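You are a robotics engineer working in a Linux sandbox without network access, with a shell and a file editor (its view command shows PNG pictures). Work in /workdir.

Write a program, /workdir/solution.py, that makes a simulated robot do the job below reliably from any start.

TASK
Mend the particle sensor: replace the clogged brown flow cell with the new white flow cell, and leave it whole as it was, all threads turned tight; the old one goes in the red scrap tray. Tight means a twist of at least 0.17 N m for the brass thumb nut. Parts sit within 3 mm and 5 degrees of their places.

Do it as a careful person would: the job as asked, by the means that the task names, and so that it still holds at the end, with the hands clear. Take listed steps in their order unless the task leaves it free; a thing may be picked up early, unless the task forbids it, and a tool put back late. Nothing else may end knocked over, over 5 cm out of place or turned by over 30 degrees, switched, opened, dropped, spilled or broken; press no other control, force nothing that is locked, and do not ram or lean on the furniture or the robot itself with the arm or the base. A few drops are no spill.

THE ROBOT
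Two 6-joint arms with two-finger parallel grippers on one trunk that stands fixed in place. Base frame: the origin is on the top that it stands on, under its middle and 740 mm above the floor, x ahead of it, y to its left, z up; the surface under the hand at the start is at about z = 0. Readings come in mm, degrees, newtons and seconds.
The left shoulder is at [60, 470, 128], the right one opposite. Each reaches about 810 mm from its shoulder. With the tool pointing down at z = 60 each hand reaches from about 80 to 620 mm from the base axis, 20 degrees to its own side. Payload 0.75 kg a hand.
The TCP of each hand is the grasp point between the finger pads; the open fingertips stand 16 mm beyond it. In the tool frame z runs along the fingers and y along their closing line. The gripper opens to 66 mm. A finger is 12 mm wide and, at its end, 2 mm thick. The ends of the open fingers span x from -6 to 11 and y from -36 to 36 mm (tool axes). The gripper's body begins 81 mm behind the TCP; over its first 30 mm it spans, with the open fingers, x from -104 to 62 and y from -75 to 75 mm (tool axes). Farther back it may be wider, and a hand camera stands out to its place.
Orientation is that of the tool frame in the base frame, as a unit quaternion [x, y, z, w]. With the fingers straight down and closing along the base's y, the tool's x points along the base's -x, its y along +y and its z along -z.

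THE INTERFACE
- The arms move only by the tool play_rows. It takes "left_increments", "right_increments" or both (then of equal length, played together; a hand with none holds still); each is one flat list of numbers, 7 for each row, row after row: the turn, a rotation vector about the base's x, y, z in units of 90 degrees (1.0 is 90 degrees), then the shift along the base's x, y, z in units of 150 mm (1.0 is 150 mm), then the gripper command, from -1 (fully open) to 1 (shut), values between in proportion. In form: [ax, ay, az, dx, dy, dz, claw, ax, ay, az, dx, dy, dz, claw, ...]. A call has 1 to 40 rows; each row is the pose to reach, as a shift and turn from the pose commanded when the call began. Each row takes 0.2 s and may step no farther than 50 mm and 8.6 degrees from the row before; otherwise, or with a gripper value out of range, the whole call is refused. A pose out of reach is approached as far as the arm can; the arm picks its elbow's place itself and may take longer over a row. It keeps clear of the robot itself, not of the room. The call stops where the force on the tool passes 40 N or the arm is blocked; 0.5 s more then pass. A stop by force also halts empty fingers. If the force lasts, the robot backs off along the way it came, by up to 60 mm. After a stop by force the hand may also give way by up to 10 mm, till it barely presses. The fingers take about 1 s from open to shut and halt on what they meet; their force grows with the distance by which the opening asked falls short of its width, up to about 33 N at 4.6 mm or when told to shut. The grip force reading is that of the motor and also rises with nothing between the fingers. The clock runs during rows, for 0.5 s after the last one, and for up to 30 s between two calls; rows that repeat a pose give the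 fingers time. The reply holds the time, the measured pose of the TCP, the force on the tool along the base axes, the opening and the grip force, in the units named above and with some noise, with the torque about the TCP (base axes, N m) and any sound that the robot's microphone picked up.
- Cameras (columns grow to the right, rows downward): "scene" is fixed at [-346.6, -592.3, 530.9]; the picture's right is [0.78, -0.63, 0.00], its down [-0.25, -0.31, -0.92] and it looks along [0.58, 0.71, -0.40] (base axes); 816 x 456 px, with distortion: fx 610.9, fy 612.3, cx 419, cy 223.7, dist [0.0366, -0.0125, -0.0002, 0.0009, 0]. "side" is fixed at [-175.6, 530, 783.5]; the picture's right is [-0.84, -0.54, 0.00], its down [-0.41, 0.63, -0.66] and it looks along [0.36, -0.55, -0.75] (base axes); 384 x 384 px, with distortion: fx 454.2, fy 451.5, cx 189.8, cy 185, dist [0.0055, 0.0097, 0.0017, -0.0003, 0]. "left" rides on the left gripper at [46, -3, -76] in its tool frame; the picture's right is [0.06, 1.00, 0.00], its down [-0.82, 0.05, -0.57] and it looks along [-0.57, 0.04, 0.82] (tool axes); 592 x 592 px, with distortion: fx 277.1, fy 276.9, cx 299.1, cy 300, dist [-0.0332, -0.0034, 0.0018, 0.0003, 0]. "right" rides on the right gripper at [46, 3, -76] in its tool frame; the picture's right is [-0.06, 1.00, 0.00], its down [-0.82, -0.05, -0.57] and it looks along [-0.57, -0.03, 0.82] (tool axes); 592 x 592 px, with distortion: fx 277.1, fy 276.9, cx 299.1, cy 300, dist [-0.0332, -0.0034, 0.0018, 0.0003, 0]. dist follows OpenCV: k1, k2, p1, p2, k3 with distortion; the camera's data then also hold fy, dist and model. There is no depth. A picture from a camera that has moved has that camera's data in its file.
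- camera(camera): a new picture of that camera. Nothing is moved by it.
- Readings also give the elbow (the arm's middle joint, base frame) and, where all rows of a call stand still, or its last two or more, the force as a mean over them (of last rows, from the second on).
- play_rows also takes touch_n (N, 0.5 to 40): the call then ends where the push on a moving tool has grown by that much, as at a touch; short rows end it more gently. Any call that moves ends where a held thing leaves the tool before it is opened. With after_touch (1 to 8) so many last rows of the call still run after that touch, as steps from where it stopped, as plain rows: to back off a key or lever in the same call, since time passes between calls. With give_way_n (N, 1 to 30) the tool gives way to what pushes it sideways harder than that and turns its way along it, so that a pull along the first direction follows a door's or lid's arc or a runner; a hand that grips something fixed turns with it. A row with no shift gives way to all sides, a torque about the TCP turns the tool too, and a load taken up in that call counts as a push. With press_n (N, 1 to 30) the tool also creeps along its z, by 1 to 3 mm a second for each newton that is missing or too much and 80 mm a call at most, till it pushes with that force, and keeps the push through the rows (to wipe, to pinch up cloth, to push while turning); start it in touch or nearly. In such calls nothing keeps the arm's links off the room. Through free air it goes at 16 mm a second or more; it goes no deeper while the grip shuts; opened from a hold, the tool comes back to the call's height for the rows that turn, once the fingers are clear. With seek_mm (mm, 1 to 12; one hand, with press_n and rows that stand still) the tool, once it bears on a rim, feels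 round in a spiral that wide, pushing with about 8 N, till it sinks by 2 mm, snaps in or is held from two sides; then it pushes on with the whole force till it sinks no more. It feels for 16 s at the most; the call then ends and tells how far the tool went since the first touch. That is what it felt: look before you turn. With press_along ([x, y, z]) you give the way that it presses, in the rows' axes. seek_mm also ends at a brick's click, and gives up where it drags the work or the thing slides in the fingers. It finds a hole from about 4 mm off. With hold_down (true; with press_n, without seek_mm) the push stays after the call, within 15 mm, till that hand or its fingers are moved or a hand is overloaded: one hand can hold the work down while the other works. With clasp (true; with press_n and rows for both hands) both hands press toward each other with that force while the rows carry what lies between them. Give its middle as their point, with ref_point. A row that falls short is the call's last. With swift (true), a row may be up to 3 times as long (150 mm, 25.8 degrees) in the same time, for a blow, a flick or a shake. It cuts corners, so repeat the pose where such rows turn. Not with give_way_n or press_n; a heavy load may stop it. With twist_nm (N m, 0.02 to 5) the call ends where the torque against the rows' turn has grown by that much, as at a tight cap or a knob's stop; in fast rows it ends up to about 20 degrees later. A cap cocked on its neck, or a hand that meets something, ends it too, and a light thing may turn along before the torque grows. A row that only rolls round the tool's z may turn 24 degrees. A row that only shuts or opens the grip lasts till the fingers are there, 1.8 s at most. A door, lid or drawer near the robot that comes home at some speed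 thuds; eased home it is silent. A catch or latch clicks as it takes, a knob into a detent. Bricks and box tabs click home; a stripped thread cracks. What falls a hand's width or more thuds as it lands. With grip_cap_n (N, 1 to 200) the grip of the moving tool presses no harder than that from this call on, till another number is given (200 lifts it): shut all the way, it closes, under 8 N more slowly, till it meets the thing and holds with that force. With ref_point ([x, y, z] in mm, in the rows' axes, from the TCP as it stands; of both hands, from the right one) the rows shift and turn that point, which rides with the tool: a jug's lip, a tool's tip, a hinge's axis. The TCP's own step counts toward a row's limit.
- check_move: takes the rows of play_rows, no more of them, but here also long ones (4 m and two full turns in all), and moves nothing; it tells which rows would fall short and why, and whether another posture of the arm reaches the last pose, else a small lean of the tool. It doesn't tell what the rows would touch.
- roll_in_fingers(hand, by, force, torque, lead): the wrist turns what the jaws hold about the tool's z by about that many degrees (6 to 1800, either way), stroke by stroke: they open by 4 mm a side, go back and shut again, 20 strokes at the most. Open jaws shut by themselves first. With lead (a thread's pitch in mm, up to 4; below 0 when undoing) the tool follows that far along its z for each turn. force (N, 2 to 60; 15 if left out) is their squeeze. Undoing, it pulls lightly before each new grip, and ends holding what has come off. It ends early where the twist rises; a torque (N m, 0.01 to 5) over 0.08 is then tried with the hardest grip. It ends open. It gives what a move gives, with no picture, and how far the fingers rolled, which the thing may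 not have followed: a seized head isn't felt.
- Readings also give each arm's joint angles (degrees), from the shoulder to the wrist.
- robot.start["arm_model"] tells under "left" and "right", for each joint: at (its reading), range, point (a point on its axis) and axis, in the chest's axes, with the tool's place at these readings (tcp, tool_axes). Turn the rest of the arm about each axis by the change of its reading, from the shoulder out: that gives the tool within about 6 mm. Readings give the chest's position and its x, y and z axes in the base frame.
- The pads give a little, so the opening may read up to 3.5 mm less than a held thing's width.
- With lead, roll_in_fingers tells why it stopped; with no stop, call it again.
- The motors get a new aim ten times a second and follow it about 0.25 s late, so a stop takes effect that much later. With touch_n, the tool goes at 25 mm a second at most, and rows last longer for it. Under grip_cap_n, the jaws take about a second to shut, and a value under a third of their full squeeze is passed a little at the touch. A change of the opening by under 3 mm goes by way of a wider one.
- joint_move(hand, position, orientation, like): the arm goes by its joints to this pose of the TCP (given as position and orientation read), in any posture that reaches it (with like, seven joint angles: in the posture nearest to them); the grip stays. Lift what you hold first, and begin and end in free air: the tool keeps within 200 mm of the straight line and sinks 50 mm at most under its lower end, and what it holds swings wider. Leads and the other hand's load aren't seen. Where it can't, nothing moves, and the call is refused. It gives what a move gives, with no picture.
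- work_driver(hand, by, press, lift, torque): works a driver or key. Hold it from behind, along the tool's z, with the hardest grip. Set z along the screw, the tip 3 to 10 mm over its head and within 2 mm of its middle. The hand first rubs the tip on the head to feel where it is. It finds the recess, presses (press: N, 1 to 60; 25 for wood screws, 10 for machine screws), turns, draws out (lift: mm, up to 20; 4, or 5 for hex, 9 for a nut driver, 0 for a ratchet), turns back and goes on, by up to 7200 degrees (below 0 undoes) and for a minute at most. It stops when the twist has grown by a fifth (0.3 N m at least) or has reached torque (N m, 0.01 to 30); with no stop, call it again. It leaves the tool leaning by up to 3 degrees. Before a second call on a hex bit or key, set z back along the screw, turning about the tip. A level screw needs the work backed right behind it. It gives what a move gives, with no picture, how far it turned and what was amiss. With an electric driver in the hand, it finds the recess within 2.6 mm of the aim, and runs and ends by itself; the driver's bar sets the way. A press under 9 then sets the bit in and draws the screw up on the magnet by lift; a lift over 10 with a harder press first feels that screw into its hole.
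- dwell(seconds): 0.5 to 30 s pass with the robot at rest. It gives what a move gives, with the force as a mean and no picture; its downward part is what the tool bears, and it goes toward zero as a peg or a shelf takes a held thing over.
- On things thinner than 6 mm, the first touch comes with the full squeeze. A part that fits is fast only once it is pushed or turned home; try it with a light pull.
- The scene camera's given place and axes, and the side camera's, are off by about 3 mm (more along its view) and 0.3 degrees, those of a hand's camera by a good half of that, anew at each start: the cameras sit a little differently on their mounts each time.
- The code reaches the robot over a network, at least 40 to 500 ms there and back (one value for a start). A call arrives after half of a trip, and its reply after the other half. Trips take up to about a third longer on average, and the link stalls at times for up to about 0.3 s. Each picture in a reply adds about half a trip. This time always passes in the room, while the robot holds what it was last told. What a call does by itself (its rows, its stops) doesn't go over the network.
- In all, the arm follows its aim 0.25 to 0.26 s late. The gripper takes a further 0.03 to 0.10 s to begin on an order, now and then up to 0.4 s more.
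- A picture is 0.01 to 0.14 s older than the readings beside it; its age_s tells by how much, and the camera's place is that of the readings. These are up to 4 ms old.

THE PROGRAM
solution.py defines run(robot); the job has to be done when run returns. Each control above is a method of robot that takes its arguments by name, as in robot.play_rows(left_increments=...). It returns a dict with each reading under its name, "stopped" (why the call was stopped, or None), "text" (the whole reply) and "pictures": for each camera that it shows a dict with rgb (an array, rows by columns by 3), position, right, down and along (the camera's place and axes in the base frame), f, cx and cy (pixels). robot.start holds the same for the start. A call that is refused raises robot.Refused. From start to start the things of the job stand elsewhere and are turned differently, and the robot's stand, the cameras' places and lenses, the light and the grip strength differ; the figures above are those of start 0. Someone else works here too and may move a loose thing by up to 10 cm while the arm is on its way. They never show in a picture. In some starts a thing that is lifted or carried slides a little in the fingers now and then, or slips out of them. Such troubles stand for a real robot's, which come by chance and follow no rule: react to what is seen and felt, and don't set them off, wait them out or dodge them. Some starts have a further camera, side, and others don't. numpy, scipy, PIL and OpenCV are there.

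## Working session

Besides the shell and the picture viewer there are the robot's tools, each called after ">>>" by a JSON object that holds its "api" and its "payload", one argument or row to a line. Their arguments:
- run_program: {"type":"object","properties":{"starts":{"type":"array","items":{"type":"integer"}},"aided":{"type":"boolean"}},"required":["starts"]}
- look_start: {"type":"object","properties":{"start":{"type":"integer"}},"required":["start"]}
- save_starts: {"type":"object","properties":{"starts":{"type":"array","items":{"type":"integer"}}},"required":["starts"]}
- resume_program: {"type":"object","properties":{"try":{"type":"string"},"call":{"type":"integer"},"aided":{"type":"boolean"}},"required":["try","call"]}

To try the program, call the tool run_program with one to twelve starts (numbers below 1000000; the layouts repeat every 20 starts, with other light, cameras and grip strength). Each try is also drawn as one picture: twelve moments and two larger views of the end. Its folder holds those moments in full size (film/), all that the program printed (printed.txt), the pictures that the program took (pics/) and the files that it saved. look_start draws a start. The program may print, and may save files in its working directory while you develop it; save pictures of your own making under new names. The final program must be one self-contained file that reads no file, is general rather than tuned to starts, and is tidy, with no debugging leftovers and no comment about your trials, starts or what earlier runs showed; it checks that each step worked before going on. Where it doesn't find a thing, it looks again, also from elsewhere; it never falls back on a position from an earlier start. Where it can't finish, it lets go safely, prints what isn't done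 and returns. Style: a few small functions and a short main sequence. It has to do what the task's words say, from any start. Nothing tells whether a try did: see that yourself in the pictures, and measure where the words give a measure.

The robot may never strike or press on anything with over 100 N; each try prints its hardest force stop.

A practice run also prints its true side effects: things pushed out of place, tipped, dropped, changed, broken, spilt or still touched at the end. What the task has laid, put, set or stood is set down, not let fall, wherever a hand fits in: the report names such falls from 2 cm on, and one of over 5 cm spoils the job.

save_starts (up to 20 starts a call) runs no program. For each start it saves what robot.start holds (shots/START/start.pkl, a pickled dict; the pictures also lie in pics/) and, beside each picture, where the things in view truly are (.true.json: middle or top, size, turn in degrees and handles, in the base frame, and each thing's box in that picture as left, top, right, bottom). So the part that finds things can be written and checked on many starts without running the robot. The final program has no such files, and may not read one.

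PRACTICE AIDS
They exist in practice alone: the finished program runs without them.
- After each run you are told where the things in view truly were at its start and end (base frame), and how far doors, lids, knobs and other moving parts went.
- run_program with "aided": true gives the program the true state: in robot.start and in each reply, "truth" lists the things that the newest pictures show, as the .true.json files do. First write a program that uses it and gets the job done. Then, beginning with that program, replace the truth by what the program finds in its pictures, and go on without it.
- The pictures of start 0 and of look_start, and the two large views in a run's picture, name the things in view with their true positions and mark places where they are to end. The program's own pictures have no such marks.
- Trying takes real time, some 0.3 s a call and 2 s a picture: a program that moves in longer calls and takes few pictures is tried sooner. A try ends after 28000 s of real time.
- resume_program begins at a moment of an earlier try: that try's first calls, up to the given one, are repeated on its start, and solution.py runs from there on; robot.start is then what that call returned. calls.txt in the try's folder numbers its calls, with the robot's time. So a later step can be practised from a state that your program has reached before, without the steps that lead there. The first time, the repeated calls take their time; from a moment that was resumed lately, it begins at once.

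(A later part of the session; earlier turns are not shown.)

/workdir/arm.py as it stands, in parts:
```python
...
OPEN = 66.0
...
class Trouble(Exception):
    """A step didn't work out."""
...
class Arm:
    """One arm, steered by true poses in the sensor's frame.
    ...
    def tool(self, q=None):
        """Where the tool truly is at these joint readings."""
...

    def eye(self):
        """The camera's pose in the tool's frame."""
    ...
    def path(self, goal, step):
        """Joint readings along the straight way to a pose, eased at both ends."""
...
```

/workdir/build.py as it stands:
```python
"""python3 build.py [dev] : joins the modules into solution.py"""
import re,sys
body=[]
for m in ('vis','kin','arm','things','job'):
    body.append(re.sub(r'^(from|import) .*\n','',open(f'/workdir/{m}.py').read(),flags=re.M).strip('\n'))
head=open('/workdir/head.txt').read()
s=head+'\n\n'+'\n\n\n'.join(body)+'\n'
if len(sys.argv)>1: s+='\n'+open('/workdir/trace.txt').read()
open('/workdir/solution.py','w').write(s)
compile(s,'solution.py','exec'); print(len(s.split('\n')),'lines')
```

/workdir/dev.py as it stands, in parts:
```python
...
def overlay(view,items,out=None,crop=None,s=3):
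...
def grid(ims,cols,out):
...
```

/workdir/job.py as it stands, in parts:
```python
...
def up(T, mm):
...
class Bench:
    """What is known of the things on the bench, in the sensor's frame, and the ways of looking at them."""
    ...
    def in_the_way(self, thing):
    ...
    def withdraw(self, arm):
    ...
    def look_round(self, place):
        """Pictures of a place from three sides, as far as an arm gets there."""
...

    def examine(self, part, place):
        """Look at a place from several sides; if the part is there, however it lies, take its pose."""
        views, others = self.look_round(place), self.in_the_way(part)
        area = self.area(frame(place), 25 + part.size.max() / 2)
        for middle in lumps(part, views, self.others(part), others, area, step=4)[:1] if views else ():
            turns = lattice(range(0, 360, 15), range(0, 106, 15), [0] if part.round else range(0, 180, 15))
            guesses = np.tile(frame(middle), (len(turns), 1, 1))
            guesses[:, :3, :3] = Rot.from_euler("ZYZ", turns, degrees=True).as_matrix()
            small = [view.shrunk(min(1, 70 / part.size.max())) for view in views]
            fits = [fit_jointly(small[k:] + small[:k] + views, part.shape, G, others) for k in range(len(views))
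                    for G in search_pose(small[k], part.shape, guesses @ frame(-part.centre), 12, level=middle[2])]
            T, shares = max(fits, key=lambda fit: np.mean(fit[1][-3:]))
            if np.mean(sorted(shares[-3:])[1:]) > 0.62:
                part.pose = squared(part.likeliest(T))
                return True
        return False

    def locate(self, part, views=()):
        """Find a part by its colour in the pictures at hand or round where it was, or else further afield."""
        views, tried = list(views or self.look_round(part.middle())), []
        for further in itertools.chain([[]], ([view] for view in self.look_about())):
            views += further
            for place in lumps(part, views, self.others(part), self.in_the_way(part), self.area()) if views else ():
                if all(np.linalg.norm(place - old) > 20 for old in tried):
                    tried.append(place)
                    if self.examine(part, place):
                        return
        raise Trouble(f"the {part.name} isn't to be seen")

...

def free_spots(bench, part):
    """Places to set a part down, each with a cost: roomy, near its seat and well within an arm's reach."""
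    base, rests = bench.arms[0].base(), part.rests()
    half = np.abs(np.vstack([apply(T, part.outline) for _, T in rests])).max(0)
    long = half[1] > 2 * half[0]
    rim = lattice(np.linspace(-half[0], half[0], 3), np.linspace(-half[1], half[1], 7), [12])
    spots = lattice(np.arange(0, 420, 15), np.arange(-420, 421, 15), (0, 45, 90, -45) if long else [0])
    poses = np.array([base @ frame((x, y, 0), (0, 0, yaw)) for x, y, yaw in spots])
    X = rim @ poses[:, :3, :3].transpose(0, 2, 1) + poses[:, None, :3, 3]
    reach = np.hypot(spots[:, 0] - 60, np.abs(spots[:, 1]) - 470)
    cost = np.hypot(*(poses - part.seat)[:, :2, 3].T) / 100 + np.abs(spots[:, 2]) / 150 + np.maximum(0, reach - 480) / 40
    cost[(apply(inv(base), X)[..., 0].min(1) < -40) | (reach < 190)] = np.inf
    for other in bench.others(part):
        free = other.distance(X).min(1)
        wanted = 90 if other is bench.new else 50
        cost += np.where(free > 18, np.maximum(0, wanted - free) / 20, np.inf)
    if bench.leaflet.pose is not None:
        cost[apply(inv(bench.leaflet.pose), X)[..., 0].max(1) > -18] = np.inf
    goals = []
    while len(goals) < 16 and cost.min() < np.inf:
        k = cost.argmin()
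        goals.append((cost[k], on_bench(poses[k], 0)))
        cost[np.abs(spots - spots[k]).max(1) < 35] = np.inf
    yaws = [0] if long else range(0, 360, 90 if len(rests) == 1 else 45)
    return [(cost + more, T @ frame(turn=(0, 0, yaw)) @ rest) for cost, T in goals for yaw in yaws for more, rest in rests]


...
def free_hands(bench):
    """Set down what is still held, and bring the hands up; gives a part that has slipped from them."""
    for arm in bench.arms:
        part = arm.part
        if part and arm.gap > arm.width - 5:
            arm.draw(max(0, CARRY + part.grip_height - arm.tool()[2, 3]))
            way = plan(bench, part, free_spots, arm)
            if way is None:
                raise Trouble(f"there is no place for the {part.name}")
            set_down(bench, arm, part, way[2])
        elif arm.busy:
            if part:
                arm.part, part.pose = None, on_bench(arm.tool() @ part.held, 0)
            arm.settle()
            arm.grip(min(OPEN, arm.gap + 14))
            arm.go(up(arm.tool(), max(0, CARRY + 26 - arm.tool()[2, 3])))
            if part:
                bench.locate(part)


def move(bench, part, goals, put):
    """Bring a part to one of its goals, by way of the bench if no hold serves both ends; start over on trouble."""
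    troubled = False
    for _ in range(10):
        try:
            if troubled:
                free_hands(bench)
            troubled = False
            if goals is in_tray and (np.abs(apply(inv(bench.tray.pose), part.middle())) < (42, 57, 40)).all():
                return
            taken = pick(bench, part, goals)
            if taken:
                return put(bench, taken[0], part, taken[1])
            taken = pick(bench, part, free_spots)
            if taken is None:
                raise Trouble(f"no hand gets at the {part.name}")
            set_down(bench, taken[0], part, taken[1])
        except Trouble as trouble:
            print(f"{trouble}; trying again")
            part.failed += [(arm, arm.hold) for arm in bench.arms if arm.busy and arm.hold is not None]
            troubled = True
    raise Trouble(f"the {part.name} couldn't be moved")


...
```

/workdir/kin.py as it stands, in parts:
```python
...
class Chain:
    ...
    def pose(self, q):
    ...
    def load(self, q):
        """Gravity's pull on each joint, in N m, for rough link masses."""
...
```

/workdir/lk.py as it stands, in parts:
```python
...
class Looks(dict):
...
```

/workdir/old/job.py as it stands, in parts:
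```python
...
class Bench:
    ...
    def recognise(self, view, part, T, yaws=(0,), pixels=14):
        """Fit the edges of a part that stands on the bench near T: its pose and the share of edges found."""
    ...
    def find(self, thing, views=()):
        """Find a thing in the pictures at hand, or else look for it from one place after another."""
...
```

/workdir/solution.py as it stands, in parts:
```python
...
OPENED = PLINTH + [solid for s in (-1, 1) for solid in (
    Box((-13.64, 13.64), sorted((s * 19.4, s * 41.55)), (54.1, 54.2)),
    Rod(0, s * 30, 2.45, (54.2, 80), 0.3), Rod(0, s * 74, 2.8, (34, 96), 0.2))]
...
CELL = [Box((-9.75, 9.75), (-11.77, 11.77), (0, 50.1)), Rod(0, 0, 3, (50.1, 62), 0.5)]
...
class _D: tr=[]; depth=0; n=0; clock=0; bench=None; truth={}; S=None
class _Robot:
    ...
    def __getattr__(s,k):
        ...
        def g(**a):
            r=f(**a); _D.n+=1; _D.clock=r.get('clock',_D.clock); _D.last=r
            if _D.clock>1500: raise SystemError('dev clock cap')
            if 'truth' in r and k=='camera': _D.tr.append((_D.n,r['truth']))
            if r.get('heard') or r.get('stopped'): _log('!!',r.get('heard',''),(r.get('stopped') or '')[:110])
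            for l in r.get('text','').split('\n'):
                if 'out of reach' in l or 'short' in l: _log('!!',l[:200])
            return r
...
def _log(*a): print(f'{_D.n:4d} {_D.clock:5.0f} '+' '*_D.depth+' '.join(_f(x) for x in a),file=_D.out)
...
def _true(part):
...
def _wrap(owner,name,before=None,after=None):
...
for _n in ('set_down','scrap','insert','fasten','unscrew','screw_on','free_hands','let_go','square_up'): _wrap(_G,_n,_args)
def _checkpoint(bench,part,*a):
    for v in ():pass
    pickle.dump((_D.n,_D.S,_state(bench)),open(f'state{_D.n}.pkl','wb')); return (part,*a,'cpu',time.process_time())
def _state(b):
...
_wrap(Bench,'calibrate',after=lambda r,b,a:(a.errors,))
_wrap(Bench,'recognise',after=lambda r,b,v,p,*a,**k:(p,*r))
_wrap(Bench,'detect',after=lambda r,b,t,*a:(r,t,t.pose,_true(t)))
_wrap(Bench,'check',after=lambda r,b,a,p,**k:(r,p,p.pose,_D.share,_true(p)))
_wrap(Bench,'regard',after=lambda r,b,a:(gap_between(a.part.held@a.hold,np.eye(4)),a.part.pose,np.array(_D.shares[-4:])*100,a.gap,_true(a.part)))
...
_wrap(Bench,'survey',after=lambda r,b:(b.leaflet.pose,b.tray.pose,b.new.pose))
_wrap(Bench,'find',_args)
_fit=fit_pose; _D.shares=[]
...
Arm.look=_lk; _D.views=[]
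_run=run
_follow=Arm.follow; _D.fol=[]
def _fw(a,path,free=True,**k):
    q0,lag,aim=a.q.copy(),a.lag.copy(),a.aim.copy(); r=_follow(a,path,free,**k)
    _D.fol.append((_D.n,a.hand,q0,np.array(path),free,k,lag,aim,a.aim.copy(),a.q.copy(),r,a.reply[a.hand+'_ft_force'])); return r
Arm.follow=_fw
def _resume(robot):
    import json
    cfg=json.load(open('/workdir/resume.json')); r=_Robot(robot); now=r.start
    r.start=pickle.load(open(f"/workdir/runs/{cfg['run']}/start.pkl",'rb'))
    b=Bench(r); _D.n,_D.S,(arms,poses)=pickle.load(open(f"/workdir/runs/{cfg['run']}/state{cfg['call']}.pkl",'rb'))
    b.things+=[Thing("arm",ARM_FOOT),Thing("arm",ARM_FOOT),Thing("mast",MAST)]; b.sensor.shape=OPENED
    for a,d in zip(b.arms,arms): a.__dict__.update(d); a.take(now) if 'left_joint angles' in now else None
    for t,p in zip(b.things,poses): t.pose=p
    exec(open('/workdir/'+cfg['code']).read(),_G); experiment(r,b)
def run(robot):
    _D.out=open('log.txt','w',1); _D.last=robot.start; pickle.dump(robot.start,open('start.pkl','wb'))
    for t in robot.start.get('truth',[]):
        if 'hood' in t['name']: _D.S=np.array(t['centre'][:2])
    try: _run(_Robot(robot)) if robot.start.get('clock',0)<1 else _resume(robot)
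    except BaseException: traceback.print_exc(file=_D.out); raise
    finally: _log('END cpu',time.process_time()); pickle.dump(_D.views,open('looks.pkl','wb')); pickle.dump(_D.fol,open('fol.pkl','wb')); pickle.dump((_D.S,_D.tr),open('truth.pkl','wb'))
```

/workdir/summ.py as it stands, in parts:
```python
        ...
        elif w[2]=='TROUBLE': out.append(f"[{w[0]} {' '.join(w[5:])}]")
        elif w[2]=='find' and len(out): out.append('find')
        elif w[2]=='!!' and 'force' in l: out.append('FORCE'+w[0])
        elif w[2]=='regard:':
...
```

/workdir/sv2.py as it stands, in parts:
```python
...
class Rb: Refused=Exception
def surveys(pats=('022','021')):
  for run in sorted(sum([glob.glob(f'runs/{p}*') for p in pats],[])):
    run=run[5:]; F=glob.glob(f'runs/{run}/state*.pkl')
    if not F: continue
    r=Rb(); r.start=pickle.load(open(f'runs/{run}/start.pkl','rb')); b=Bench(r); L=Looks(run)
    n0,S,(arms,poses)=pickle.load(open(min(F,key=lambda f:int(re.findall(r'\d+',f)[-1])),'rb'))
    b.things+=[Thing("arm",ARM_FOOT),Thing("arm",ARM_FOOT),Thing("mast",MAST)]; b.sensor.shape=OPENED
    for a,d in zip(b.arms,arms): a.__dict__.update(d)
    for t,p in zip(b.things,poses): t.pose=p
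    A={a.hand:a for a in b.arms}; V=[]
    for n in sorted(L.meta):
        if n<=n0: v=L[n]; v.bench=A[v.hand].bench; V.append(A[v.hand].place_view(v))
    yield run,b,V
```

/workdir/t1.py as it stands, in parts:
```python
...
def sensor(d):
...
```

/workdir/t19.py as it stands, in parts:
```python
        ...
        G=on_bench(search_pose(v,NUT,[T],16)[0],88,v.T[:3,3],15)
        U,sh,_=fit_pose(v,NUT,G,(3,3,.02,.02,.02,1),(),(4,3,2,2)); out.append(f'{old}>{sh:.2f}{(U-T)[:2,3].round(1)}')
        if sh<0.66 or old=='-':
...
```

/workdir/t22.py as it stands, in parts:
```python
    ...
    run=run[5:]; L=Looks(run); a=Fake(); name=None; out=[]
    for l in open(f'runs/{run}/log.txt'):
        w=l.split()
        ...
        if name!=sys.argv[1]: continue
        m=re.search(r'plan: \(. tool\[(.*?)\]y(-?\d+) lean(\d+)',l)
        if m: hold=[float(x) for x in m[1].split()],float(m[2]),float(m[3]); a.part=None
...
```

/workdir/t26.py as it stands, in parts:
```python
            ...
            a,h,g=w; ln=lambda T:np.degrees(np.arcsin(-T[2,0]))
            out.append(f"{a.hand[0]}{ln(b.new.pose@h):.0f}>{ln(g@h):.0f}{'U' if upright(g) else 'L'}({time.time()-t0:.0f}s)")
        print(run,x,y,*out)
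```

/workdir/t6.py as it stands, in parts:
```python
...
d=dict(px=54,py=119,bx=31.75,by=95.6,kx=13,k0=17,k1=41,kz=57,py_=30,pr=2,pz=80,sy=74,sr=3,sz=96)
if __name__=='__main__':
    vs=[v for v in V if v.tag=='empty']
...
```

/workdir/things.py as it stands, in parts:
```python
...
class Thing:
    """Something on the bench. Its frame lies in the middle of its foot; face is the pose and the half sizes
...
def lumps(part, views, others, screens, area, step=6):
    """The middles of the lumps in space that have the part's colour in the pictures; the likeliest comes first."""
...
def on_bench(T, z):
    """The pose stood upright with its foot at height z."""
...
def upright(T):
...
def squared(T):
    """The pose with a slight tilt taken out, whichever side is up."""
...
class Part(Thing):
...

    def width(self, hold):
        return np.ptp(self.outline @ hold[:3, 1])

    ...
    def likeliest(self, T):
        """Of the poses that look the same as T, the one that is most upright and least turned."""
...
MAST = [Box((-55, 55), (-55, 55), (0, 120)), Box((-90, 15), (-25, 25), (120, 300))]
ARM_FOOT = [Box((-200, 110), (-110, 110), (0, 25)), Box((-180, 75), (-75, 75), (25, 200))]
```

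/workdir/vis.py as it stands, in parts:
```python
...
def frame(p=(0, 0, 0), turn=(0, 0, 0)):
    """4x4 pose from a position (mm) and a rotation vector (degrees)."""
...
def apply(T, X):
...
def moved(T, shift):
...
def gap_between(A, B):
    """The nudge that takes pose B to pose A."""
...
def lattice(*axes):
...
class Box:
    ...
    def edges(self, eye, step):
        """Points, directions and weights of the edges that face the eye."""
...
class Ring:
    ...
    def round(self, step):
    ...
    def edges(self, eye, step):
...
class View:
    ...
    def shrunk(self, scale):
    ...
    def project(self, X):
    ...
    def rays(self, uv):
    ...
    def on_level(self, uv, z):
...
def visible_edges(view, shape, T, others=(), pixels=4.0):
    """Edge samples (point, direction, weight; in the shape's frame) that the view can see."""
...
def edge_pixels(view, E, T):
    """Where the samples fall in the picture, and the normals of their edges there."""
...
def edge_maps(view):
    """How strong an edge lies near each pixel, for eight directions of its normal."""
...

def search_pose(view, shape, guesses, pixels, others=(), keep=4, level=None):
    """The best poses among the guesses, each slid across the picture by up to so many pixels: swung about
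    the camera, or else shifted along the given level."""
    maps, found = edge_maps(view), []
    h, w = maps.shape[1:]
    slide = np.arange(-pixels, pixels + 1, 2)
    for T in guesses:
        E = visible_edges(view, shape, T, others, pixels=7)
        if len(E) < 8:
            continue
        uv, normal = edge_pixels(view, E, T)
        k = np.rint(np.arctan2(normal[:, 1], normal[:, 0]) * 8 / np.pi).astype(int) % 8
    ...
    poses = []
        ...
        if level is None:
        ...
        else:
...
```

```bash
cd /workdir && python3 - <<'EOF'
import re
s=open('job.py').read()
s=s.replace('''                part.pose = squared(part.likeliest(T))
                return True
''','''                part.pose = squared(part.likeliest(T))
                for level in (0, 88) if part.round and upright(part.pose) else ():
                    if abs(part.pose[2, 3] - level) < 4:
                        part.pose = on_bench(part.pose, level)
                return True
''')
s=s.replace('''    return [(cost + more, T @ frame(turn=(0, 0, yaw)) @ rest) for cost, T in goals for yaw in yaws for more, rest in rests]
''','''    goals = [(cost + more, T @ frame(turn=(0, 0, yaw)) @ rest) for cost, T in goals for yaw in yaws for more, rest in rests]
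    return [(cost - 2 * T[:2, 2] @ armward(base, T), T) for cost, T in goals]
''')
s=s.replace('''def free_spots(bench, part):
''','''def armward(base, T):
    """The direction from a pose to the nearer arm; a part that lies with its top that way is easily stood up."""
    way = min((apply(base, (60, y, 0))[:2] - T[:2, 3] for y in (-470, 470)), key=np.linalg.norm)
    return way / np.linalg.norm(way)


def free_spots(bench, part):
''')
s=s.replace('''    """Set down what is still held, and bring the hands up; gives a part that has slipped from them."""
    for arm in bench.arms:
''','''    """Set down what is still held, and bring the hands up; gives the parts that have slipped from them."""
    lost = []
    for arm in bench.arms:
''')
s=s.replace('''                arm.part, part.pose = None, on_bench(arm.tool() @ part.held, 0)
''','''                arm.part, part.pose = None, on_bench(arm.tool() @ part.held, 0)
                lost.append(part)
''')
s=s.replace('''            if part:
                bench.locate(part)


def move''','''    return lost


def move''')
s=s.replace('''            if troubled:
                free_hands(bench)
''','''            for lost in free_hands(bench) if troubled else ():
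                bench.locate(lost)
''')
s=s.replace('''    for arm in bench.arms:
        if arm.busy and not arm.part:
            bench.withdraw(arm)
''','''    try:
        if steps:
            free_hands(bench)
        for arm in bench.arms:
            if arm.busy:
                bench.withdraw(arm)
    except (Trouble, robot.Refused) as trouble:
        print(f"The hands aren't clear: {trouble}.")
''')
open('job.py','w').write(s)

t=open('trace.txt').read()
t=t.replace("_D.clock>1500","_D.clock>4000")
t=t.replace("""_wrap(Bench,'recognise',after=lambda r,b,v,p,*a,**k:(p,*r))
_wrap(Bench,'detect',after=lambda r,b,t,*a:(r,t,t.pose,_true(t)))
""","""_wrap(Bench,'examine',lambda b,p,x:(p,x),after=lambda r,b,p,x:(r,p,p.pose if p.pose is not None else '',np.array(_D.joint)*100,_true(p)))
_wrap(Bench,'find_tray',after=lambda r,b,v:(b.tray.pose,_true(b.tray)))
_wrap(_G,'tip_over',_args)
_fj=fit_jointly; _D.joint=[0]; _D.jn=-1
def fit_jointly(*a,**k):
    r=_fj(*a,**k)
    if _D.jn!=_D.n or np.mean(r[1][-3:])>np.mean(_D.joint): _D.joint=r[1][-3:]; _D.jn=_D.n
    return r
""")
t=t.replace("_wrap(Bench,'find',_args)","_wrap(Bench,'locate',lambda b,p,*a:(p,))")
t=t.replace("""def _checkpoint(bench,part,*a):
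    for v in ():pass
""","""def _checkpoint(bench,part,*a):
    _D.move+=1; _D.rows=0; _D.drop=_D.drops.get(str(_D.move))
""")
t=t.replace("""_run=run
""","""_run=run
_D.move=-1; _D.drops={}; _D.drop=None; _play=Arm.play
def _pl(a,aims,**k):
    if a.part and _D.drop is not None and a.opening==0:
        n=_D.drop-_D.rows; _D.rows+=len(aims)
        if n<len(aims):
            _D.drop=None; part,a.part=a.part,None; n=max(n,0); a.opening=0
            m=max(0,n-2); _play(a,aims[:m]) if m else None
            a.opening=min(OPEN,a.width+7); _play(a,aims[m:n+1]); _log('DROP',part,a.tool()@part.held)
            a.opening=0; a.part=part; _play(a,[a.aim]*5); aims=aims[n+1:]
            if not aims: return True
    return _play(a,aims,**k)
Arm.play=_pl
""")
t=t.replace("""    _D.out=open('log.txt','w',1);""","""    import os,json
    if os.path.exists('/workdir/drops.json'): _D.drops=json.load(open('/workdir/drops.json')).get(os.getcwd().split('start')[-1],{})
    _D.out=open('log.txt','w',1); _log('cwd',os.getcwd(),_D.drops);""")
t=t.replace("exec(open('/workdir/'+cfg['code']).read(),_G);","_D.move=cfg.get('move',0)-1; exec(open('/workdir/'+cfg['code']).read(),_G);")
open('trace.txt','w').write(t)
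u=open('summ.py').read()
u=u.replace("""        elif w[2]=='find' and len(out): out.append('find')
""","""        elif w[2]=='locate' and len(out): out.append('loc')
        elif w[2]=='DROP': out.append('DROP'+w[0])
        elif w[2]=='tip_over': out.append('tip')
        elif w[2]=='examine:' and (len(out) or w[3]!='True'): out.append('x'+w[3][0])
""")
open('summ.py','w').write(u)
EOF
python3 build.py dev; cat e1.py; grep -n "def run" -A28 job.py
```

```text
1584 lines
def on_plane(bench,arm,nut,guess):
    view=bench.look(arm); bench.sight(arm,view); view.free[:]=1
    G=on_bench(search_pose(view,nut.shape,[guess],10)[0],88,view.T[:3,3],15)
    T,share,_=fit_pose(view,nut.shape,G,(3,3,0.02,0.02,0.02,1),(),(4,3,2,2))
    _log('on_plane',T,share,_true(nut)); return T
def square_up(bench,arm,nut,goal):
    spot=moved(goal,(0,-0.5*goal[1,3],0))
    bench.travel(arm,up(spot,16)@inv(nut.held))
    arm.go(up(spot,7)@inv(nut.held),step=12)
    lower(arm,18)
    arm.relax(); T=on_bench(arm.tool()@nut.held,88); arm.part=None; nut.pose=T
    arm.grip(nut.width+9)
    nut.pose=on_plane(bench,arm,nut,T)
    arm.go(nut.pose@up(arm.hold,-1),within=0.8)
    arm.grip(0)
    nut.pose=on_plane(bench,arm,nut,nut.pose)
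    arm.part,nut.held=nut,inv(arm.tool())@nut.pose
    _log('held',gap_between(nut.held@arm.hold,np.eye(4)))
    arm.go(up(arm.tool(),15),step=12)
def experiment(robot,bench):
    nut=bench.nuts[0]
    arm,goal=pick(bench,nut,at_seat)
    goal=over_stud(arm,nut,0,-WRIST+8)@inv(arm.hold)
    square_up(bench,arm,nut,goal)
    for k,(dx,dy) in enumerate([(0,0),(1.5,0),(0,-2),(-2.5,0),(0,2.5),(0,0),(2,-2)]):
        _log('== trial',dx,dy)
        g=moved(goal,(dx,dy,0))
        arm.go(up(g,14)@inv(nut.held),step=12)
        bench.sight(arm,bench.look(arm)); _log('seen',nut.pose,_true(nut))
        arm.go(up(g,10.5)@inv(nut.held),step=12,within=0.7)
        lower(arm,12,2)
        arm.seek(); _log(arm.stop,_D.last.get('text','')[:0])
        bench.look(arm); _log('after',nut.pose,_true(nut))
        arm.draw(10)
        bench.look(arm); _log('lifted',nut.pose,_true(nut))
        t=[t for t in _D.last['truth'] if 'thumb' in t['name'] and t['foot_top_z'][0]>50][0]
        if t['tilt']>2: square_up(bench,arm,nut,goal)
615:def run(robot):
616-    bench = Bench(robot)
617-    steps = [("take off", part, free_spots, set_down) for part in (*bench.nuts, bench.hood, bench.bar)]
618-    steps += [("scrap", bench.old, in_tray, scrap)]
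619-    steps += [("put in", part, at_seat, insert) for part in (bench.new, bench.bar, bench.hood)]
620-    steps += [("tighten", nut, at_seat, fasten) for nut in bench.nuts]
621-    try:
622-        bench.survey()
623-        while steps:
624-            move(bench, *steps[0][1:])
625-            steps.pop(0)
626-        print("The sensor is mended.")
627-    except (Trouble, robot.Refused) as trouble:
628-        print(f"Stopped: {trouble}. Not done:", ", ".join(f"{verb} the {part.name}" for verb, part, *_ in steps))
629-    try:
630-        if steps:
631-            free_hands(bench)
632-        for arm in bench.arms:
633-            if arm.busy:
634-                bench.withdraw(arm)
635-    except (Trouble, robot.Refused) as trouble:
636-        print(f"The hands aren't clear: {trouble}.")
```

```bash
cd /workdir && echo '{"1":{"0":35,"3":40,"4":40,"5":40}}' > drops.json
```

```text
(no output)
```

>>> {"api": "run_program", "payload": {
  "starts": [1],
  "aided": true
}}

```text
start 1: the program ran to its end; ended at 3010 s after 878 calls; force stops 0; side effects: ps clogged was dropped, not set down; picture: runs/023_start1/film.png
truly, at the start (base frame, mm): white flow cell middle [152.0, -310.0, 31.0], turned -152.0 degrees; blue sensor hood middle [195.0, -100.0, 59.0], turned -90.0 degrees; brass thumb nut middle [195.0, -26.0, 95.0], turned -90.0 degrees; brass thumb nut middle [195.0, -174.0, 95.0], turned -90.0 degrees; scrap top [246.0, 187.0, 4.0], turned -86.0 degrees; sensor leaflet middle [450.0, -147.0, 133.0], turned -83.0 degrees; sealed swab carton middle [555.0, 350.0, 28.0], turned -85.0 degrees; red scrap tray middle [246.0, 187.0, 14.0], turned -86.0 degrees; sealed gasket carton middle [545.0, 790.0, 30.0], turned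 -96.0 degrees
truly, at the end (base frame, mm): white flow cell middle [195.0, -100.0, 49.0], turned -90.0 degrees; red keeper bar middle [-11.0, -193.0, 5.0], turned -91.0 degrees; blue sensor hood middle [286.0, -362.0, 29.0], turned -91.0 degrees; brass thumb nut middle [142.0, 90.0, 8.0], turned -28.0 degrees; brass thumb nut middle [64.0, -225.0, 8.0], turned -144.0 degrees; clogged brown flow cell middle [250.0, 191.0, 35.0], turned -55.0 degrees; scrap top [246.0, 187.0, 4.0], turned -86.0 degrees; red scrap tray middle [246.0, 187.0, 14.0], turned -86.0 degrees; sensor leaflet middle [450.0, -147.0, 133.0], turned -83.0 degrees; sealed swab carton middle [555.0, 350.0, 28.0], turned -85.0 degrees
the thumb nut slipped from the fingers; trying again
the keeper bar slipped from the fingers; trying again
the brown flow cell slipped from the fingers; trying again
the white flow cell slipped from the fingers; trying again
the white flow cell isn't to be seen; trying again
the white flow cell isn't to be seen; trying again
the white flow cell isn't to be seen; trying again
the white flow cell isn't to be seen; trying again
no hand gets at the white flow cell; trying again
no hand gets at the white flow cell; trying again
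no hand gets at the white flow cell; trying again
no hand gets at the white flow cell; trying again
no hand gets at the white flow cell; trying again
Stopped: the white flow cell couldn't be moved. Not done: put in the white flow cell, put in the keeper bar, put in the hood, tighten the thumb nut, tighten the thumb nut
```

```bash
cd /workdir; python3 summ.py 023 900; grep -n "DROP\|examine\|locate\|TROUBLE\|move \|cwd" runs/023_start1/log.txt | cut -c1-230 | head -70
```

```text
1 |th136 R DROP91 [92 the thumb nut slipped from the fingers] loc xT R |th407 L |ho546 R |ke607 R DROP240 [241 the keeper bar slipped from the fingers] loc xT R |br784 L~20 DROP305 [306 the brown flow cell slipped from the fingers] loc xT |wh892 R~20 DROP342 [343 the white flow cell slipped from the fingers] loc xF [451 the white flow cell isn't to be seen] R loc xF [586 the white flow cell isn't to be seen] R loc xF [716 the white flow cell isn't to be seen] R loc xF [836 the white flow cell isn't to be seen] R loc xT [873 the white flow cell couldn't be moved]
1:   0     0 cwd /workdir/runs/023_start1 {'0': 35, '3': 40, '4': 40, '5': 40}
39:  40   105 locate white
40:  40   105  examine white [-44.1 -214. 30.9]
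44:  48   136  examine: True white [-43.4 -210.2 -0.5 -0.  0. 118.5] [92. 92.3 97.5] T[-43, -210]z0y-62t0
46:  48   136 move thumb free_spots set_down cpu 48.28
69:  91   277   DROP thumb [-118.5 -119.1 116.  0.3 0.2 12.5]
70:  92   279   TROUBLE in go the thumb nut slipped from the fingers
73:  95   284  locate thumb
77: 102   308   examine thumb [-105.7 -115. 13.4]
81: 110   336   examine: True thumb [-106.1 -114.1 0.  0.  0. -0.3] [85.9 87.2 88.8] T[0, 74]z88y0t0 T[-105, -115]z0y43t0
101: 139   407 move thumb free_spots set_down cpu 64.41
132: 194   546 move hood free_spots set_down cpu 72.25
156: 223   607 move keeper free_spots set_down cpu 76.79
171: 240   644   DROP keeper [-208. -94.7 40.3 -0.1 0.1 -1. ]
172: 241   646   TROUBLE in go the keeper bar slipped from the fingers
175: 244   652  locate keeper
179: 251   675   examine keeper [-207.7 -95.3 17.3]
183: 259   704   examine: True keeper [-206.9 -94.6 0.5 0.  0. -0.2] [100. 100. 100.] T[-207, -95]z0y0t0
201: 286   784 move brown in_tray scrap cpu 121.68
218: 305   829   DROP brown [55.5 291.4 114.5 0.1 0. 35.1]
219: 306   831   TROUBLE in go the brown flow cell slipped from the fingers
222: 309   836  locate brown
226: 316   861   examine brown [55.9 290.4 49. ]
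230: 324   892   examine: True brown [55.6 290. 4.3 -0. -0. 35.6] [88.8 90.3 95.5] T[55, 291]z4y35t0
231: 324   892 move white at_seat insert cpu 160.57
246: 342   964   DROP white [-0.2 0.1 46.9 0.3 0.5 179.9]
247: 343   966   TROUBLE in go the white flow cell slipped from the fingers
250: 346   971  locate white
254: 353   993   examine white [-0.9 0.4 56.7]
258: 361  1022   examine: False white [0.2 0.3 0. 0. 0. 180. ] [32.9 37.1 86.6] T[0, 0]z18y0t0
265: 369  1072   examine white [300.5 321.9 81.7]
271: 378  1098   examine: False white [0.2 0.3 0. 0. 0. 180. ] [16.7 74.6 18.2] T[0, 0]z18y0t0
272: 378  1098   examine white [299.1 372.7 82.3]
276: 386  1156   examine: False white [0.2 0.3 0. 0. 0. 180. ] [10.5 48. 22.5] T[0, 0]z18y0t0
296: 412  1253   examine white [-268. -250.8 123.9]
297: 413  1257   examine: False white [0.2 0.3 0. 0. 0. 180. ] [10.5 48. 22.5] T[0, 0]z18y0t0
298: 413  1257   examine white [-267.6 -48.2 91.1]
304: 422  1282   examine: False white [0.2 0.3 0. 0. 0. 180. ] [10.5 48. 22.5] T[0, 0]z18y0t0
306: 424  1289   examine white [-267.5 398.9 122.3]
312: 435  1329   examine: False white [0.2 0.3 0. 0. 0. 180. ] [10.5 48. 22.5] T[0, 0]z18y0t0
317: 441  1350   examine white [-268.2 -317. 124.7]
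318: 442  1354   examine: False white [0.2 0.3 0. 0. 0. 180. ] [10.5 48. 22.5] T[0, 0]z18y0t0
319: 442  1354   examine white [-269.6 543.3 127.7]
320: 443  1356   examine: False white [0.2 0.3 0. 0. 0. 180. ] [10.5 48. 22.5] T[0, 0]z18y0t0
327: 451  1382   TROUBLE in locate the white flow cell isn't to be seen
335: 459  1401  locate white
340: 467  1426   examine white [-1.2 0.6 57.3]
344: 475  1455   examine: False white [0.2 0.3 0. 0. 0. 180. ] [77.2 38.8 28.3] T[0, 0]z18y0t0
351: 483  1505   examine white [292.7 314.9 86.7]
357: 492  1531   examine: False white [0.2 0.3 0. 0. 0. 180. ] [77.2 38.8 28.3] T[0, 0]z18y0t0
358: 492  1531   examine white [311.7 377.6 74. ]
362: 500  1559   examine: False white [0.2 0.3 0. 0. 0. 180. ] [8.6 28.8 36.2] T[0, 0]z18y0t0
364: 502  1596   examine white [276.9 388.2 91.8]
368: 509  1622   examine: False white [0.2 0.3 0. 0. 0. 180. ] [20.9 19.2 40.1] T[0, 0]z18y0t0
369: 509  1622   examine white [275.9 289.3 96. ]
373: 517  1678   examine: False white [0.2 0.3 0. 0. 0. 180. ] [20.9 19.2 40.1] T[0, 0]z18y0t0
380: 525  1700   examine white [298.9 404.2 76.7]
384: 532  1724   examine: False white [0.2 0.3 0. 0. 0. 180. ] [3.8 31. 42.8] T[0, 0]z18y0t0
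394: 544  1787   examine white [222.7 558.8 121.4]
400: 553  1814   examine: False white [0.2 0.3 0. 0. 0. 180. ] [3.8 31. 42.8] T[0, 0]z18y0t0
405: 560  1839   examine white [-267.8 407.6 122.4]
411: 571  1878   examine: False white [0.2 0.3 0. 0. 0. 180. ] [3.8 31. 42.8] T[0, 0]z18y0t0
416: 577  1900   examine white [-267.3 545.6 128.2]
417: 578  1904   examine: False white [0.2 0.3 0. 0. 0. 180. ] [3.8 31. 42.8] T[0, 0]z18y0t0
424: 586  1930   TROUBLE in locate the white flow cell isn't to be seen
432: 594  1948  locate white
437: 603  1982   examine white [-1. 0.6 57. ]
441: 611  2010   examine: False white [0.2 0.3 0. 0. 0. 180. ] [74.4 37.2 43.4] T[0, 0]z18y0t0
448: 619  2060   examine white [295.8 321.2 87.3]
454: 628  2086   examine: False white [0.2 0.3 0. 0. 0. 180. ] [33.4 43.1 20.6] T[0, 0]z18y0t0
```

```bash
cd /workdir && tail -3 runs/023_start1/log.txt | cut -c1-200; ls runs/023_start1/pics | wc -l; ls -la --time-style=full-iso runs/023_start1/state*.pkl runs/023_start1/log.txt | cut -c30-; sed -n 250,260p runs/023_start1/log.txt | cut -c1-200; python3 - <<'EOF'
from sv2 import *
L=Looks('023_start1'); print([n for n in L.meta if 343<n<365])
ims=[]
for n in [n for n in L.meta if 353<n<362]:
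    v=L[n]; c=v.project([0,0,45])[0].astype(int); x0,y0=np.clip(c-90,0,412)
    ims.append(overlay(v,[(CELL+WINDOWS,frame((0,0,18))),(OPENED,np.eye(4))],crop=(x0,y0,x0+180,y0+180),s=3))
grid(ims,3,'v/m.png')
EOF
```

```text
 877  3004 go: R tool[-48.8 28.2 153.9]y-30 off [-0.2 0. 0.3 0. -0. 0. ] 
 878  3009 go: R tool[-28.4 -248.9 250. ]y60 off [0.6 0.6 0.3 0.1 0. 0.1] 
 878  3009 END cpu 750.64
462
2 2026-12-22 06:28:23.595184618 +0000 runs/023_start1/log.txt
0 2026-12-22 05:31:07.303066188 +0000 runs/023_start1/state139.pkl
7 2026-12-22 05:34:33.595073298 +0000 runs/023_start1/state194.pkl
8 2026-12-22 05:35:57.045565546 +0000 runs/023_start1/state223.pkl
6 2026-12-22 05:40:07.115084793 +0000 runs/023_start1/state286.pkl
3 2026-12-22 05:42:44.684593415 +0000 runs/023_start1/state324.pkl
5 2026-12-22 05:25:12.782637437 +0000 runs/023_start1/state48.pkl
 346   971  locate white
 348   979   go: R tool[55.2 0.3 150. ]y180 off [-0.3 0. -0.3 -0.1 -0.1 -0.1] 
 350   987   go: R tool[-27.3 -47.3 150. ]y60 off [-0.6 0. -0.4 0.2 0.2 0.1] 
 352   993   go: R tool[-47.4 27.8 150. ]y-30 off [0.6 -0.7 0.3 -0.1 0. -0.3] 
 353   993   examine white [-0.9 0.4 56.7]
 356  1008    go: R tool[54.1 0.4 150. ]y180 off [-0.3 -0.6 -0.7 -0.2 -0. -0. ] 
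 358  1016    go: R tool[-28.4 -47.3 150. ]y60 off [-0.2 1.4 0.8 -0. 0. 0.2] 
 360  1022    go: R tool[-48.5 27.9 150. ]y-30 off [0.3 -0.8 0.7 -0.1 0.1 0.1] 
 361  1022   examine: False white [0.2 0.3 0. 0. 0. 180. ] [32.9 37.1 86.6] T[0, 0]z18y0t0
 362  1054   go: R tool[-48.3 27.1 150.7]y-30 off [0.5 0.4 1.1 0.2 -0. 0.1] 
 363  1060   go: R tool[-28. -248.5 250. ]y60 off [0.1 -0. -1. -0. 0. -0.1] 
[349, 351, 353, 357, 359, 361]
```

View /workdir/v/m.png

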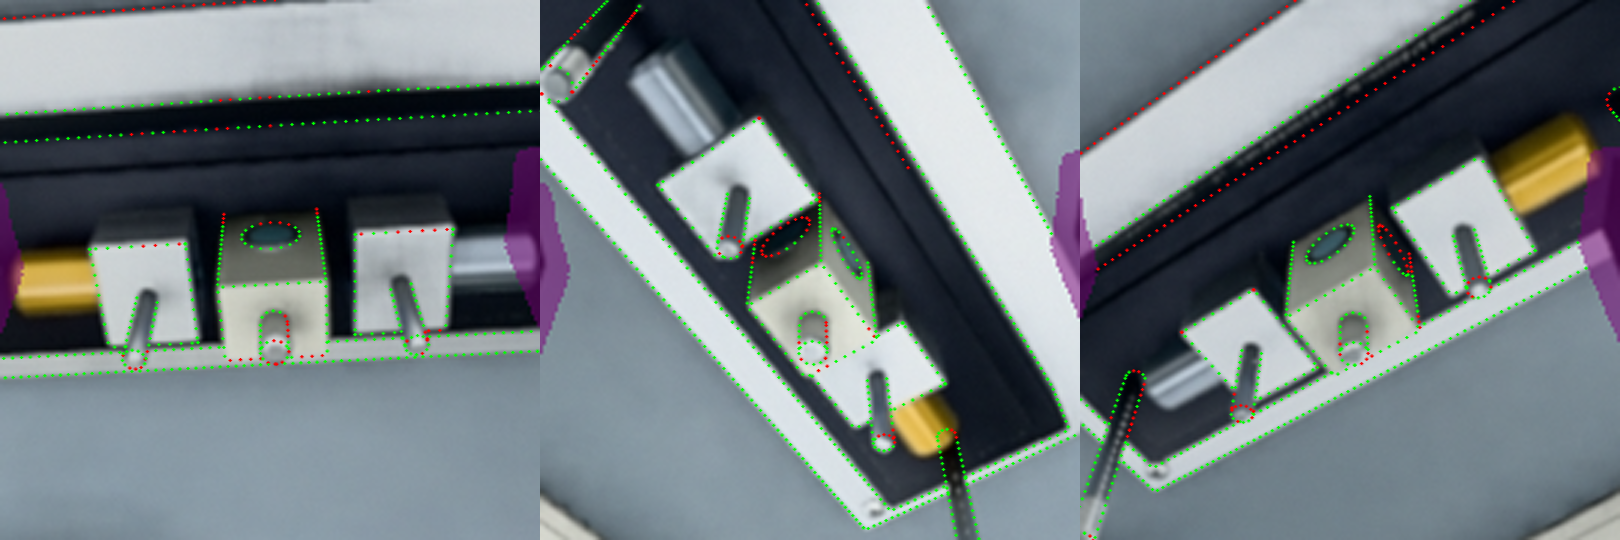

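```bash
cd /workdir && grep -n "examine: True\|plan:" runs/023_start1/log.txt | tail -14 | cut -c1-200
```

```text
427: 589  1937  plan: (R tool[0. 0. 50.]y90 lean0 [0. 0. 18. 0. 0. 0.])
521: 719  2438  plan: (R tool[0. 0. 50.]y-90 lean0 [0. 0. 18. 0. 0. 180.])
608: 839  2874  plan: (R tool[0. 0. 50.]y90 lean0 [0. 0. 18. 0. 0. 0.])
622: 861  2946   examine: True white [-22. 1.1 26.1 45.1 -0.8 173.2] [86. 43.4 39.2] T[0, 0]z18y0t0
623: 861  2946  plan: None
624: 861  2946  plan: None
627: 864  2981  plan: None
628: 864  2981  plan: None
631: 867  2987  plan: None
632: 867  2987  plan: None
635: 870  2992  plan: None
636: 870  2992  plan: None
639: 873  2997  plan: None
640: 873  2997  plan: None
```

```bash
cd /workdir && python3 - <<'EOF'
s=open('vis.py').read()
i=s.index('def search_pose(')
s=s[:i]+'''def slide_scores(view, shape, T, slide, others):
    """How well the shape's edges meet the picture's when they are slid down and across by these numbers of
    pixels; and the middle of those edges."""
    maps, E = edge_maps(view), visible_edges(view, shape, T, others, pixels=7)
    if len(E) < 8:
        return np.zeros((len(slide), len(slide))), None
    uv, normal = edge_pixels(view, E, T)
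    k = np.rint(np.arctan2(normal[:, 1], normal[:, 0]) * 8 / np.pi).astype(int) % 8
    u, v = (np.clip(np.rint(uv[:, i, None]).astype(int) + slide, 0, maps.shape[2 - i] - 1) for i in (0, 1))
    return np.tensordot(E[:, 6], maps[k[:, None, None], v[:, :, None], u[:, None, :]], 1) / E[:, 6].sum(), uv.mean(0)


def search_pose(view, shape, guesses, pixels, others=(), keep=4, level=None):
    """The best poses among the guesses, each slid across the picture by up to so many pixels: swung about
    the camera, or else shifted along the given level."""
    found, poses, slide = [], [], np.arange(-pixels, pixels + 1, 2)
    for T in guesses:
        score, middle = slide_scores(view, shape, T, slide, others)
        j, i = np.unravel_index(score.argmax(), score.shape)
        if middle is not None:
            found.append((score[j, i], T, [middle, middle + (slide[i], slide[j])]))
    for _, T, ends in sorted(found, key=lambda f: -f[0])[:keep]:
        if level is None:
            a, b = (d / np.linalg.norm(d) for d in view.rays(ends))
            poses.append(frame(view.T[:3, 3], np.degrees(np.cross(a, b))) @ moved(T, -view.T[:3, 3]))
        else:
            a, b = view.on_level(ends, level)
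            poses.append(moved(T, b - a))
    return poses


def search_jointly(views, shape, guesses, place, others, keep):
    """The best poses among the guesses at a place, each shifted in space so as to suit all the pictures."""
    slide, shifts = np.arange(-20, 21, 2), lattice(range(-12, 13, 2), range(-12, 13, 2), range(-18, 13, 2))
    cells = [np.clip(np.rint((view.project(place + shifts) - view.project(place)) / 2).astype(int) + 10, 0, 20).T
             for view in views]
    found = []
    for T in guesses:
        score = sum(slide_scores(view, shape, T, slide, others)[0][v, u] for view, (u, v) in zip(views, cells))
        found.append((score.max(), moved(T, shifts[score.argmax()])))
    return [T for _, T in sorted(found, key=lambda f: -f[0])[:keep]]
'''
open('vis.py','w').write(s)
s=open('job.py').read()
a=s.index('    def examine('); b=s.index('    def locate(')
s=s[:a]+'''    def recognise(self, part, views, place):
        """The pose of a part near a place, however it lies, and how well the pictures bear it out."""
        others, area = self.in_the_way(part), self.area(frame(place), 25 + part.size.max() / 2)
        for middle in lumps(part, views, self.others(part), others, area, step=4)[:1]:
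            small = [view.shrunk(min(1, 70 / part.size.max())) for view in views]
            guesses = search_jointly(small, part.shape, frame(middle) @ part.attitudes(), middle, others, keep=12)
            fits = [fit_jointly(small + views, part.shape, G, others) for G in guesses]
            T, shares = max(fits, key=lambda fit: np.mean(fit[1][-3:]))
            return squared(part.likeliest(T)), np.mean(sorted(shares[-3:])[1:])
        return None, 0

    def examine(self, part, place):
        """Look at a place from several sides; if the part is there, take its pose."""
        views = self.look_round(place)
        T, share = self.recognise(part, views, place) if views else (None, 0)
        if share > 0.7:
            levels = [z for z in (0, 88) if part.round and upright(T) and abs(T[2, 3] - z) < 4]
            part.pose = on_bench(T, levels[0]) if levels else T
        return share > 0.7

'''+s[b:]
s=s.replace('''            if taken is None:
                raise Trouble(f"no hand gets at the {part.name}")
''','''            if taken is None:
                bench.locate(part)
                raise Trouble(f"no hand gets at the {part.name}")
''')
open('job.py','w').write(s)
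s=open('things.py').read()
s=s.replace('''    def width(self, hold):
''','''    def attitudes(self):
        """Poses about its middle for all the ways in which it can stand, lean or lie."""
        turns = [(way, tilt, spin) for tilt in range(0, 106, 15) for spin in ([0] if self.round else range(0, 180, 15))
                 for way in np.linspace(0, 360, 1 + int(23 * np.sin(np.radians(tilt))), endpoint=False)]
        return [frame(turn=turn) @ frame(-self.centre)
                for turn in Rot.from_euler("ZYZ", turns, degrees=True).as_rotvec(degrees=True)]

    def width(self, hold):
''')
open('things.py','w').write(s)
EOF
cat > t27.py <<'EOF'
"""replay examine calls of dev runs: python3 t27.py RUN [first call] [last call]"""
from sv2 import *
import job
def bench_at(run,n):
    F={int(re.findall(r'\d+',f)[-1]):f for f in glob.glob(f'runs/{run}/state*.pkl')}
    k=max([k for k in F if k<=n] or [min(F)])
    r=Rb(); r.start=pickle.load(open(f'runs/{run}/start.pkl','rb')); b=Bench(r)
    n0,S,(arms,poses)=pickle.load(open(F[k],'rb'))
    b.things+=[Thing("arm",ARM_FOOT),Thing("arm",ARM_FOOT),Thing("mast",MAST)]; b.sensor.shape,b.sensor.colour=OPENED,None
    for a,d in zip(b.arms,arms): a.__dict__.update(d)
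    for t,p in zip(b.things,poses): t.pose=p
    return b
def examines(run):
    L=Looks(run); start=None; mv=-1
    for l in open(f'runs/{run}/log.txt'):
        w=l.split()
        if len(w)>3 and w[2]=='move': mv+=1
        if len(w)>3 and w[2]=='examine': start=int(w[0]); place=np.array(re.search(r'\[(.*?)\]',l)[1].split(),float); name=w[3]
        if len(w)>3 and w[2]=='examine:':
            n=int(w[0]); b=bench_at(run,start); A={a.hand:a for a in b.arms}
            part=b.nuts[mv%2] if name=='thumb' else next(p for p in b.parts if p.name.startswith(name))
            V=[L[k] for k in sorted(L.meta) if start<k<=n]
            for v in V: v.bench=A[v.hand].bench
            if V: yield n,b,part,V,place,l
if __name__=='__main__':
    _fj=job.fit_jointly; S=[]
    def fj(*a): r=_fj(*a); S.append(r[1][-3:]); return r
    job.fit_jointly=fj; np.set_printoptions(precision=1)
    lo,hi=(list(map(int,sys.argv[2:]))+[0,9999][len(sys.argv)-2:])
    for n,b,part,V,place,l in examines(sys.argv[1]):
        if not lo<=n<=hi: continue
        t0=time.time(); S.clear(); T,sh=b.recognise(part,V,place)
        print(n,part.name[:5],place.round(),T is not None and gap_between(T,np.eye(4)),f'{sh:.2f}',S and np.array(max(S,key=np.mean))*100,S and np.argmax(np.mean(S,1)),f'{time.time()-t0:.0f}s',l[l.find('T['):].strip(),flush=True)
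EOF
(timeout 560 python3 t27.py 023_start1 0 440 > /tmp/a.txt 2>&1 &) ; timeout 560 python3 t27.py 023_start1 441 9999 > /tmp/b.txt 2>&1; cat /tmp/a.txt /tmp/b.txt | cut -c1-170
```

```text
48 white [ -44. -214.   31.] [ -43.4 -210.2   -0.6   -0.     0.   118.5] 0.95 [91.9 92.8 97.5] 0 69s T[-43, -210]z0y-62t0
110 thumb [-106. -115.   13.] [-106.6 -114.     0.2    0.     0.    -4.9] 0.92 [94.3 89.  86.5] 6 7s T[0, 74]z88y0t0 T[-105, -115]z0y43t0
259 keepe [-208.  -95.   17.] [-206.9  -94.6    0.4    0.     0.    -0.2] 1.00 [100. 100. 100.] 0 52s T[-207, -95]z0y0t0
324 brown [ 56. 290.  49.] [ 55.6 290.    4.2  -0.   -0.   35.3] 0.94 [91.8 90.3 95.8] 11 50s T[55, 291]z4y35t0
361 white [-1.  0. 57.] [ -1.9 -31.7  56.4 -70.3  63.   63.7] 0.51 [48.3 48.3 52.7] 0 54s T[0, 0]z18y0t0
378 white [300. 322.  82.] [ 331.8  372.3   18.3  -18.6   -7.4 -173.1] 0.46 [40.1 51.8 31.6] 11 54s T[0, 0]z18y0t0
386 white [299. 373.  82.] [335.3 418.6  46.2  76.6 -61.   68.5] 0.36 [26.7 44.  28.5] 6 54s T[0, 0]z18y0t0
422 white [-268.  -48.   91.] False 0.00 [] [] 0s T[0, 0]z18y0t0
435 white [-268.  399.  122.] False 0.00 [] [] 0s T[0, 0]z18y0t0
475 white [-1.  1. 57.] [  3.2  28.6  64.5  55.2 -90.5  86.7] 0.53 [42.9 47.7 59.1] 5 62s T[0, 0]z18y0t0
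492 white [293. 315.  87.] False 0.00 [] [] 0s T[0, 0]z18y0t0
500 white [312. 378.  74.] [334.6 411.5  42.9  78.4 -57.9  63.9] 0.36 [31.5 32.4 39. ] 5 54s T[0, 0]z18y0t0
509 white [277. 388.  92.] [315.9 426.   72.   85.7  -6.8  11.6] 0.44 [14.2 49.9 37.1] 8 54s T[0, 0]z18y0t0
517 white [276. 289.  96.] False 0.00 [] [] 0s T[0, 0]z18y0t0
532 white [299. 404.  77.] [335.4 393.1  42.4 -63.3  76.2  85.3] 0.36 [20.7 33.7 38. ] 1 54s T[0, 0]z18y0t0
553 white [223. 559. 121.] False 0.00 [] [] 0s T[0, 0]z18y0t0
571 white [-268.  408.  122.] False 0.00 [] [] 0s T[0, 0]z18y0t0
611 white [-1.  1. 57.] [ -2.2 -30.1  54.6 -79.5  62.   59.9] 0.55 [55.9 44.3 53.1] 0 54s T[0, 0]z18y0t0
628 white [296. 321.  87.] [ 329.8  377.4   17.9  -21.3    4.5 -173.8] 0.45 [43.9 46.3 26.8] 1 52s T[0, 0]z18y0t0
637 white [306. 386.  77.] [332.6 431.6  43.1  78.2 -55.8  62.5] 0.36 [25.9 35.7 35.4] 1 48s T[0, 0]z18y0t0
645 white [277. 295.  96.] False 0.00 [] [] 0s T[0, 0]z18y0t0
674 white [249. 570. 128.] False 0.00 [] [] 0s T[0, 0]z18y0t0
693 white [-267.  402.  123.] False 0.00 [] [] 0s T[0, 0]z18y0t0
701 white [-269.  331.  123.] False 0.00 [] [] 0s T[0, 0]z18y0t0
740 white [-1.  0. 57.] [ -2.3  31.3  56.1  66.  -71.8  74.9] 0.50 [48.4 45.4 51.9] 2 51s T[0, 0]z18y0t0
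757 white [201. 494. 124.] False 0.00 [] [] 0s T[0, 0]z18y0t0
765 white [308. 396.  71.] [337.6 379.6  43.2 -66.7  76.7  81.9] 0.36 [22.9 38.1 34.9] 2 51s T[0, 0]z18y0t0
796 white [215. 565. 117.] False 0.00 [] [] 0s T[0, 0]z18y0t0
813 white [-268.  368.  124.] False 0.00 [] [] 0s T[0, 0]z18y0t0
829 white [-267.  339.  126.] False 0.00 [] [] 0s T[0, 0]z18y0t0
861 white [-1.  0. 58.] [-0.8 29.7 57.6 90.  -6.8  6.9] 0.53 [53.6 52.2 49.8] 5 49s T[0, 0]z18y0t0
```

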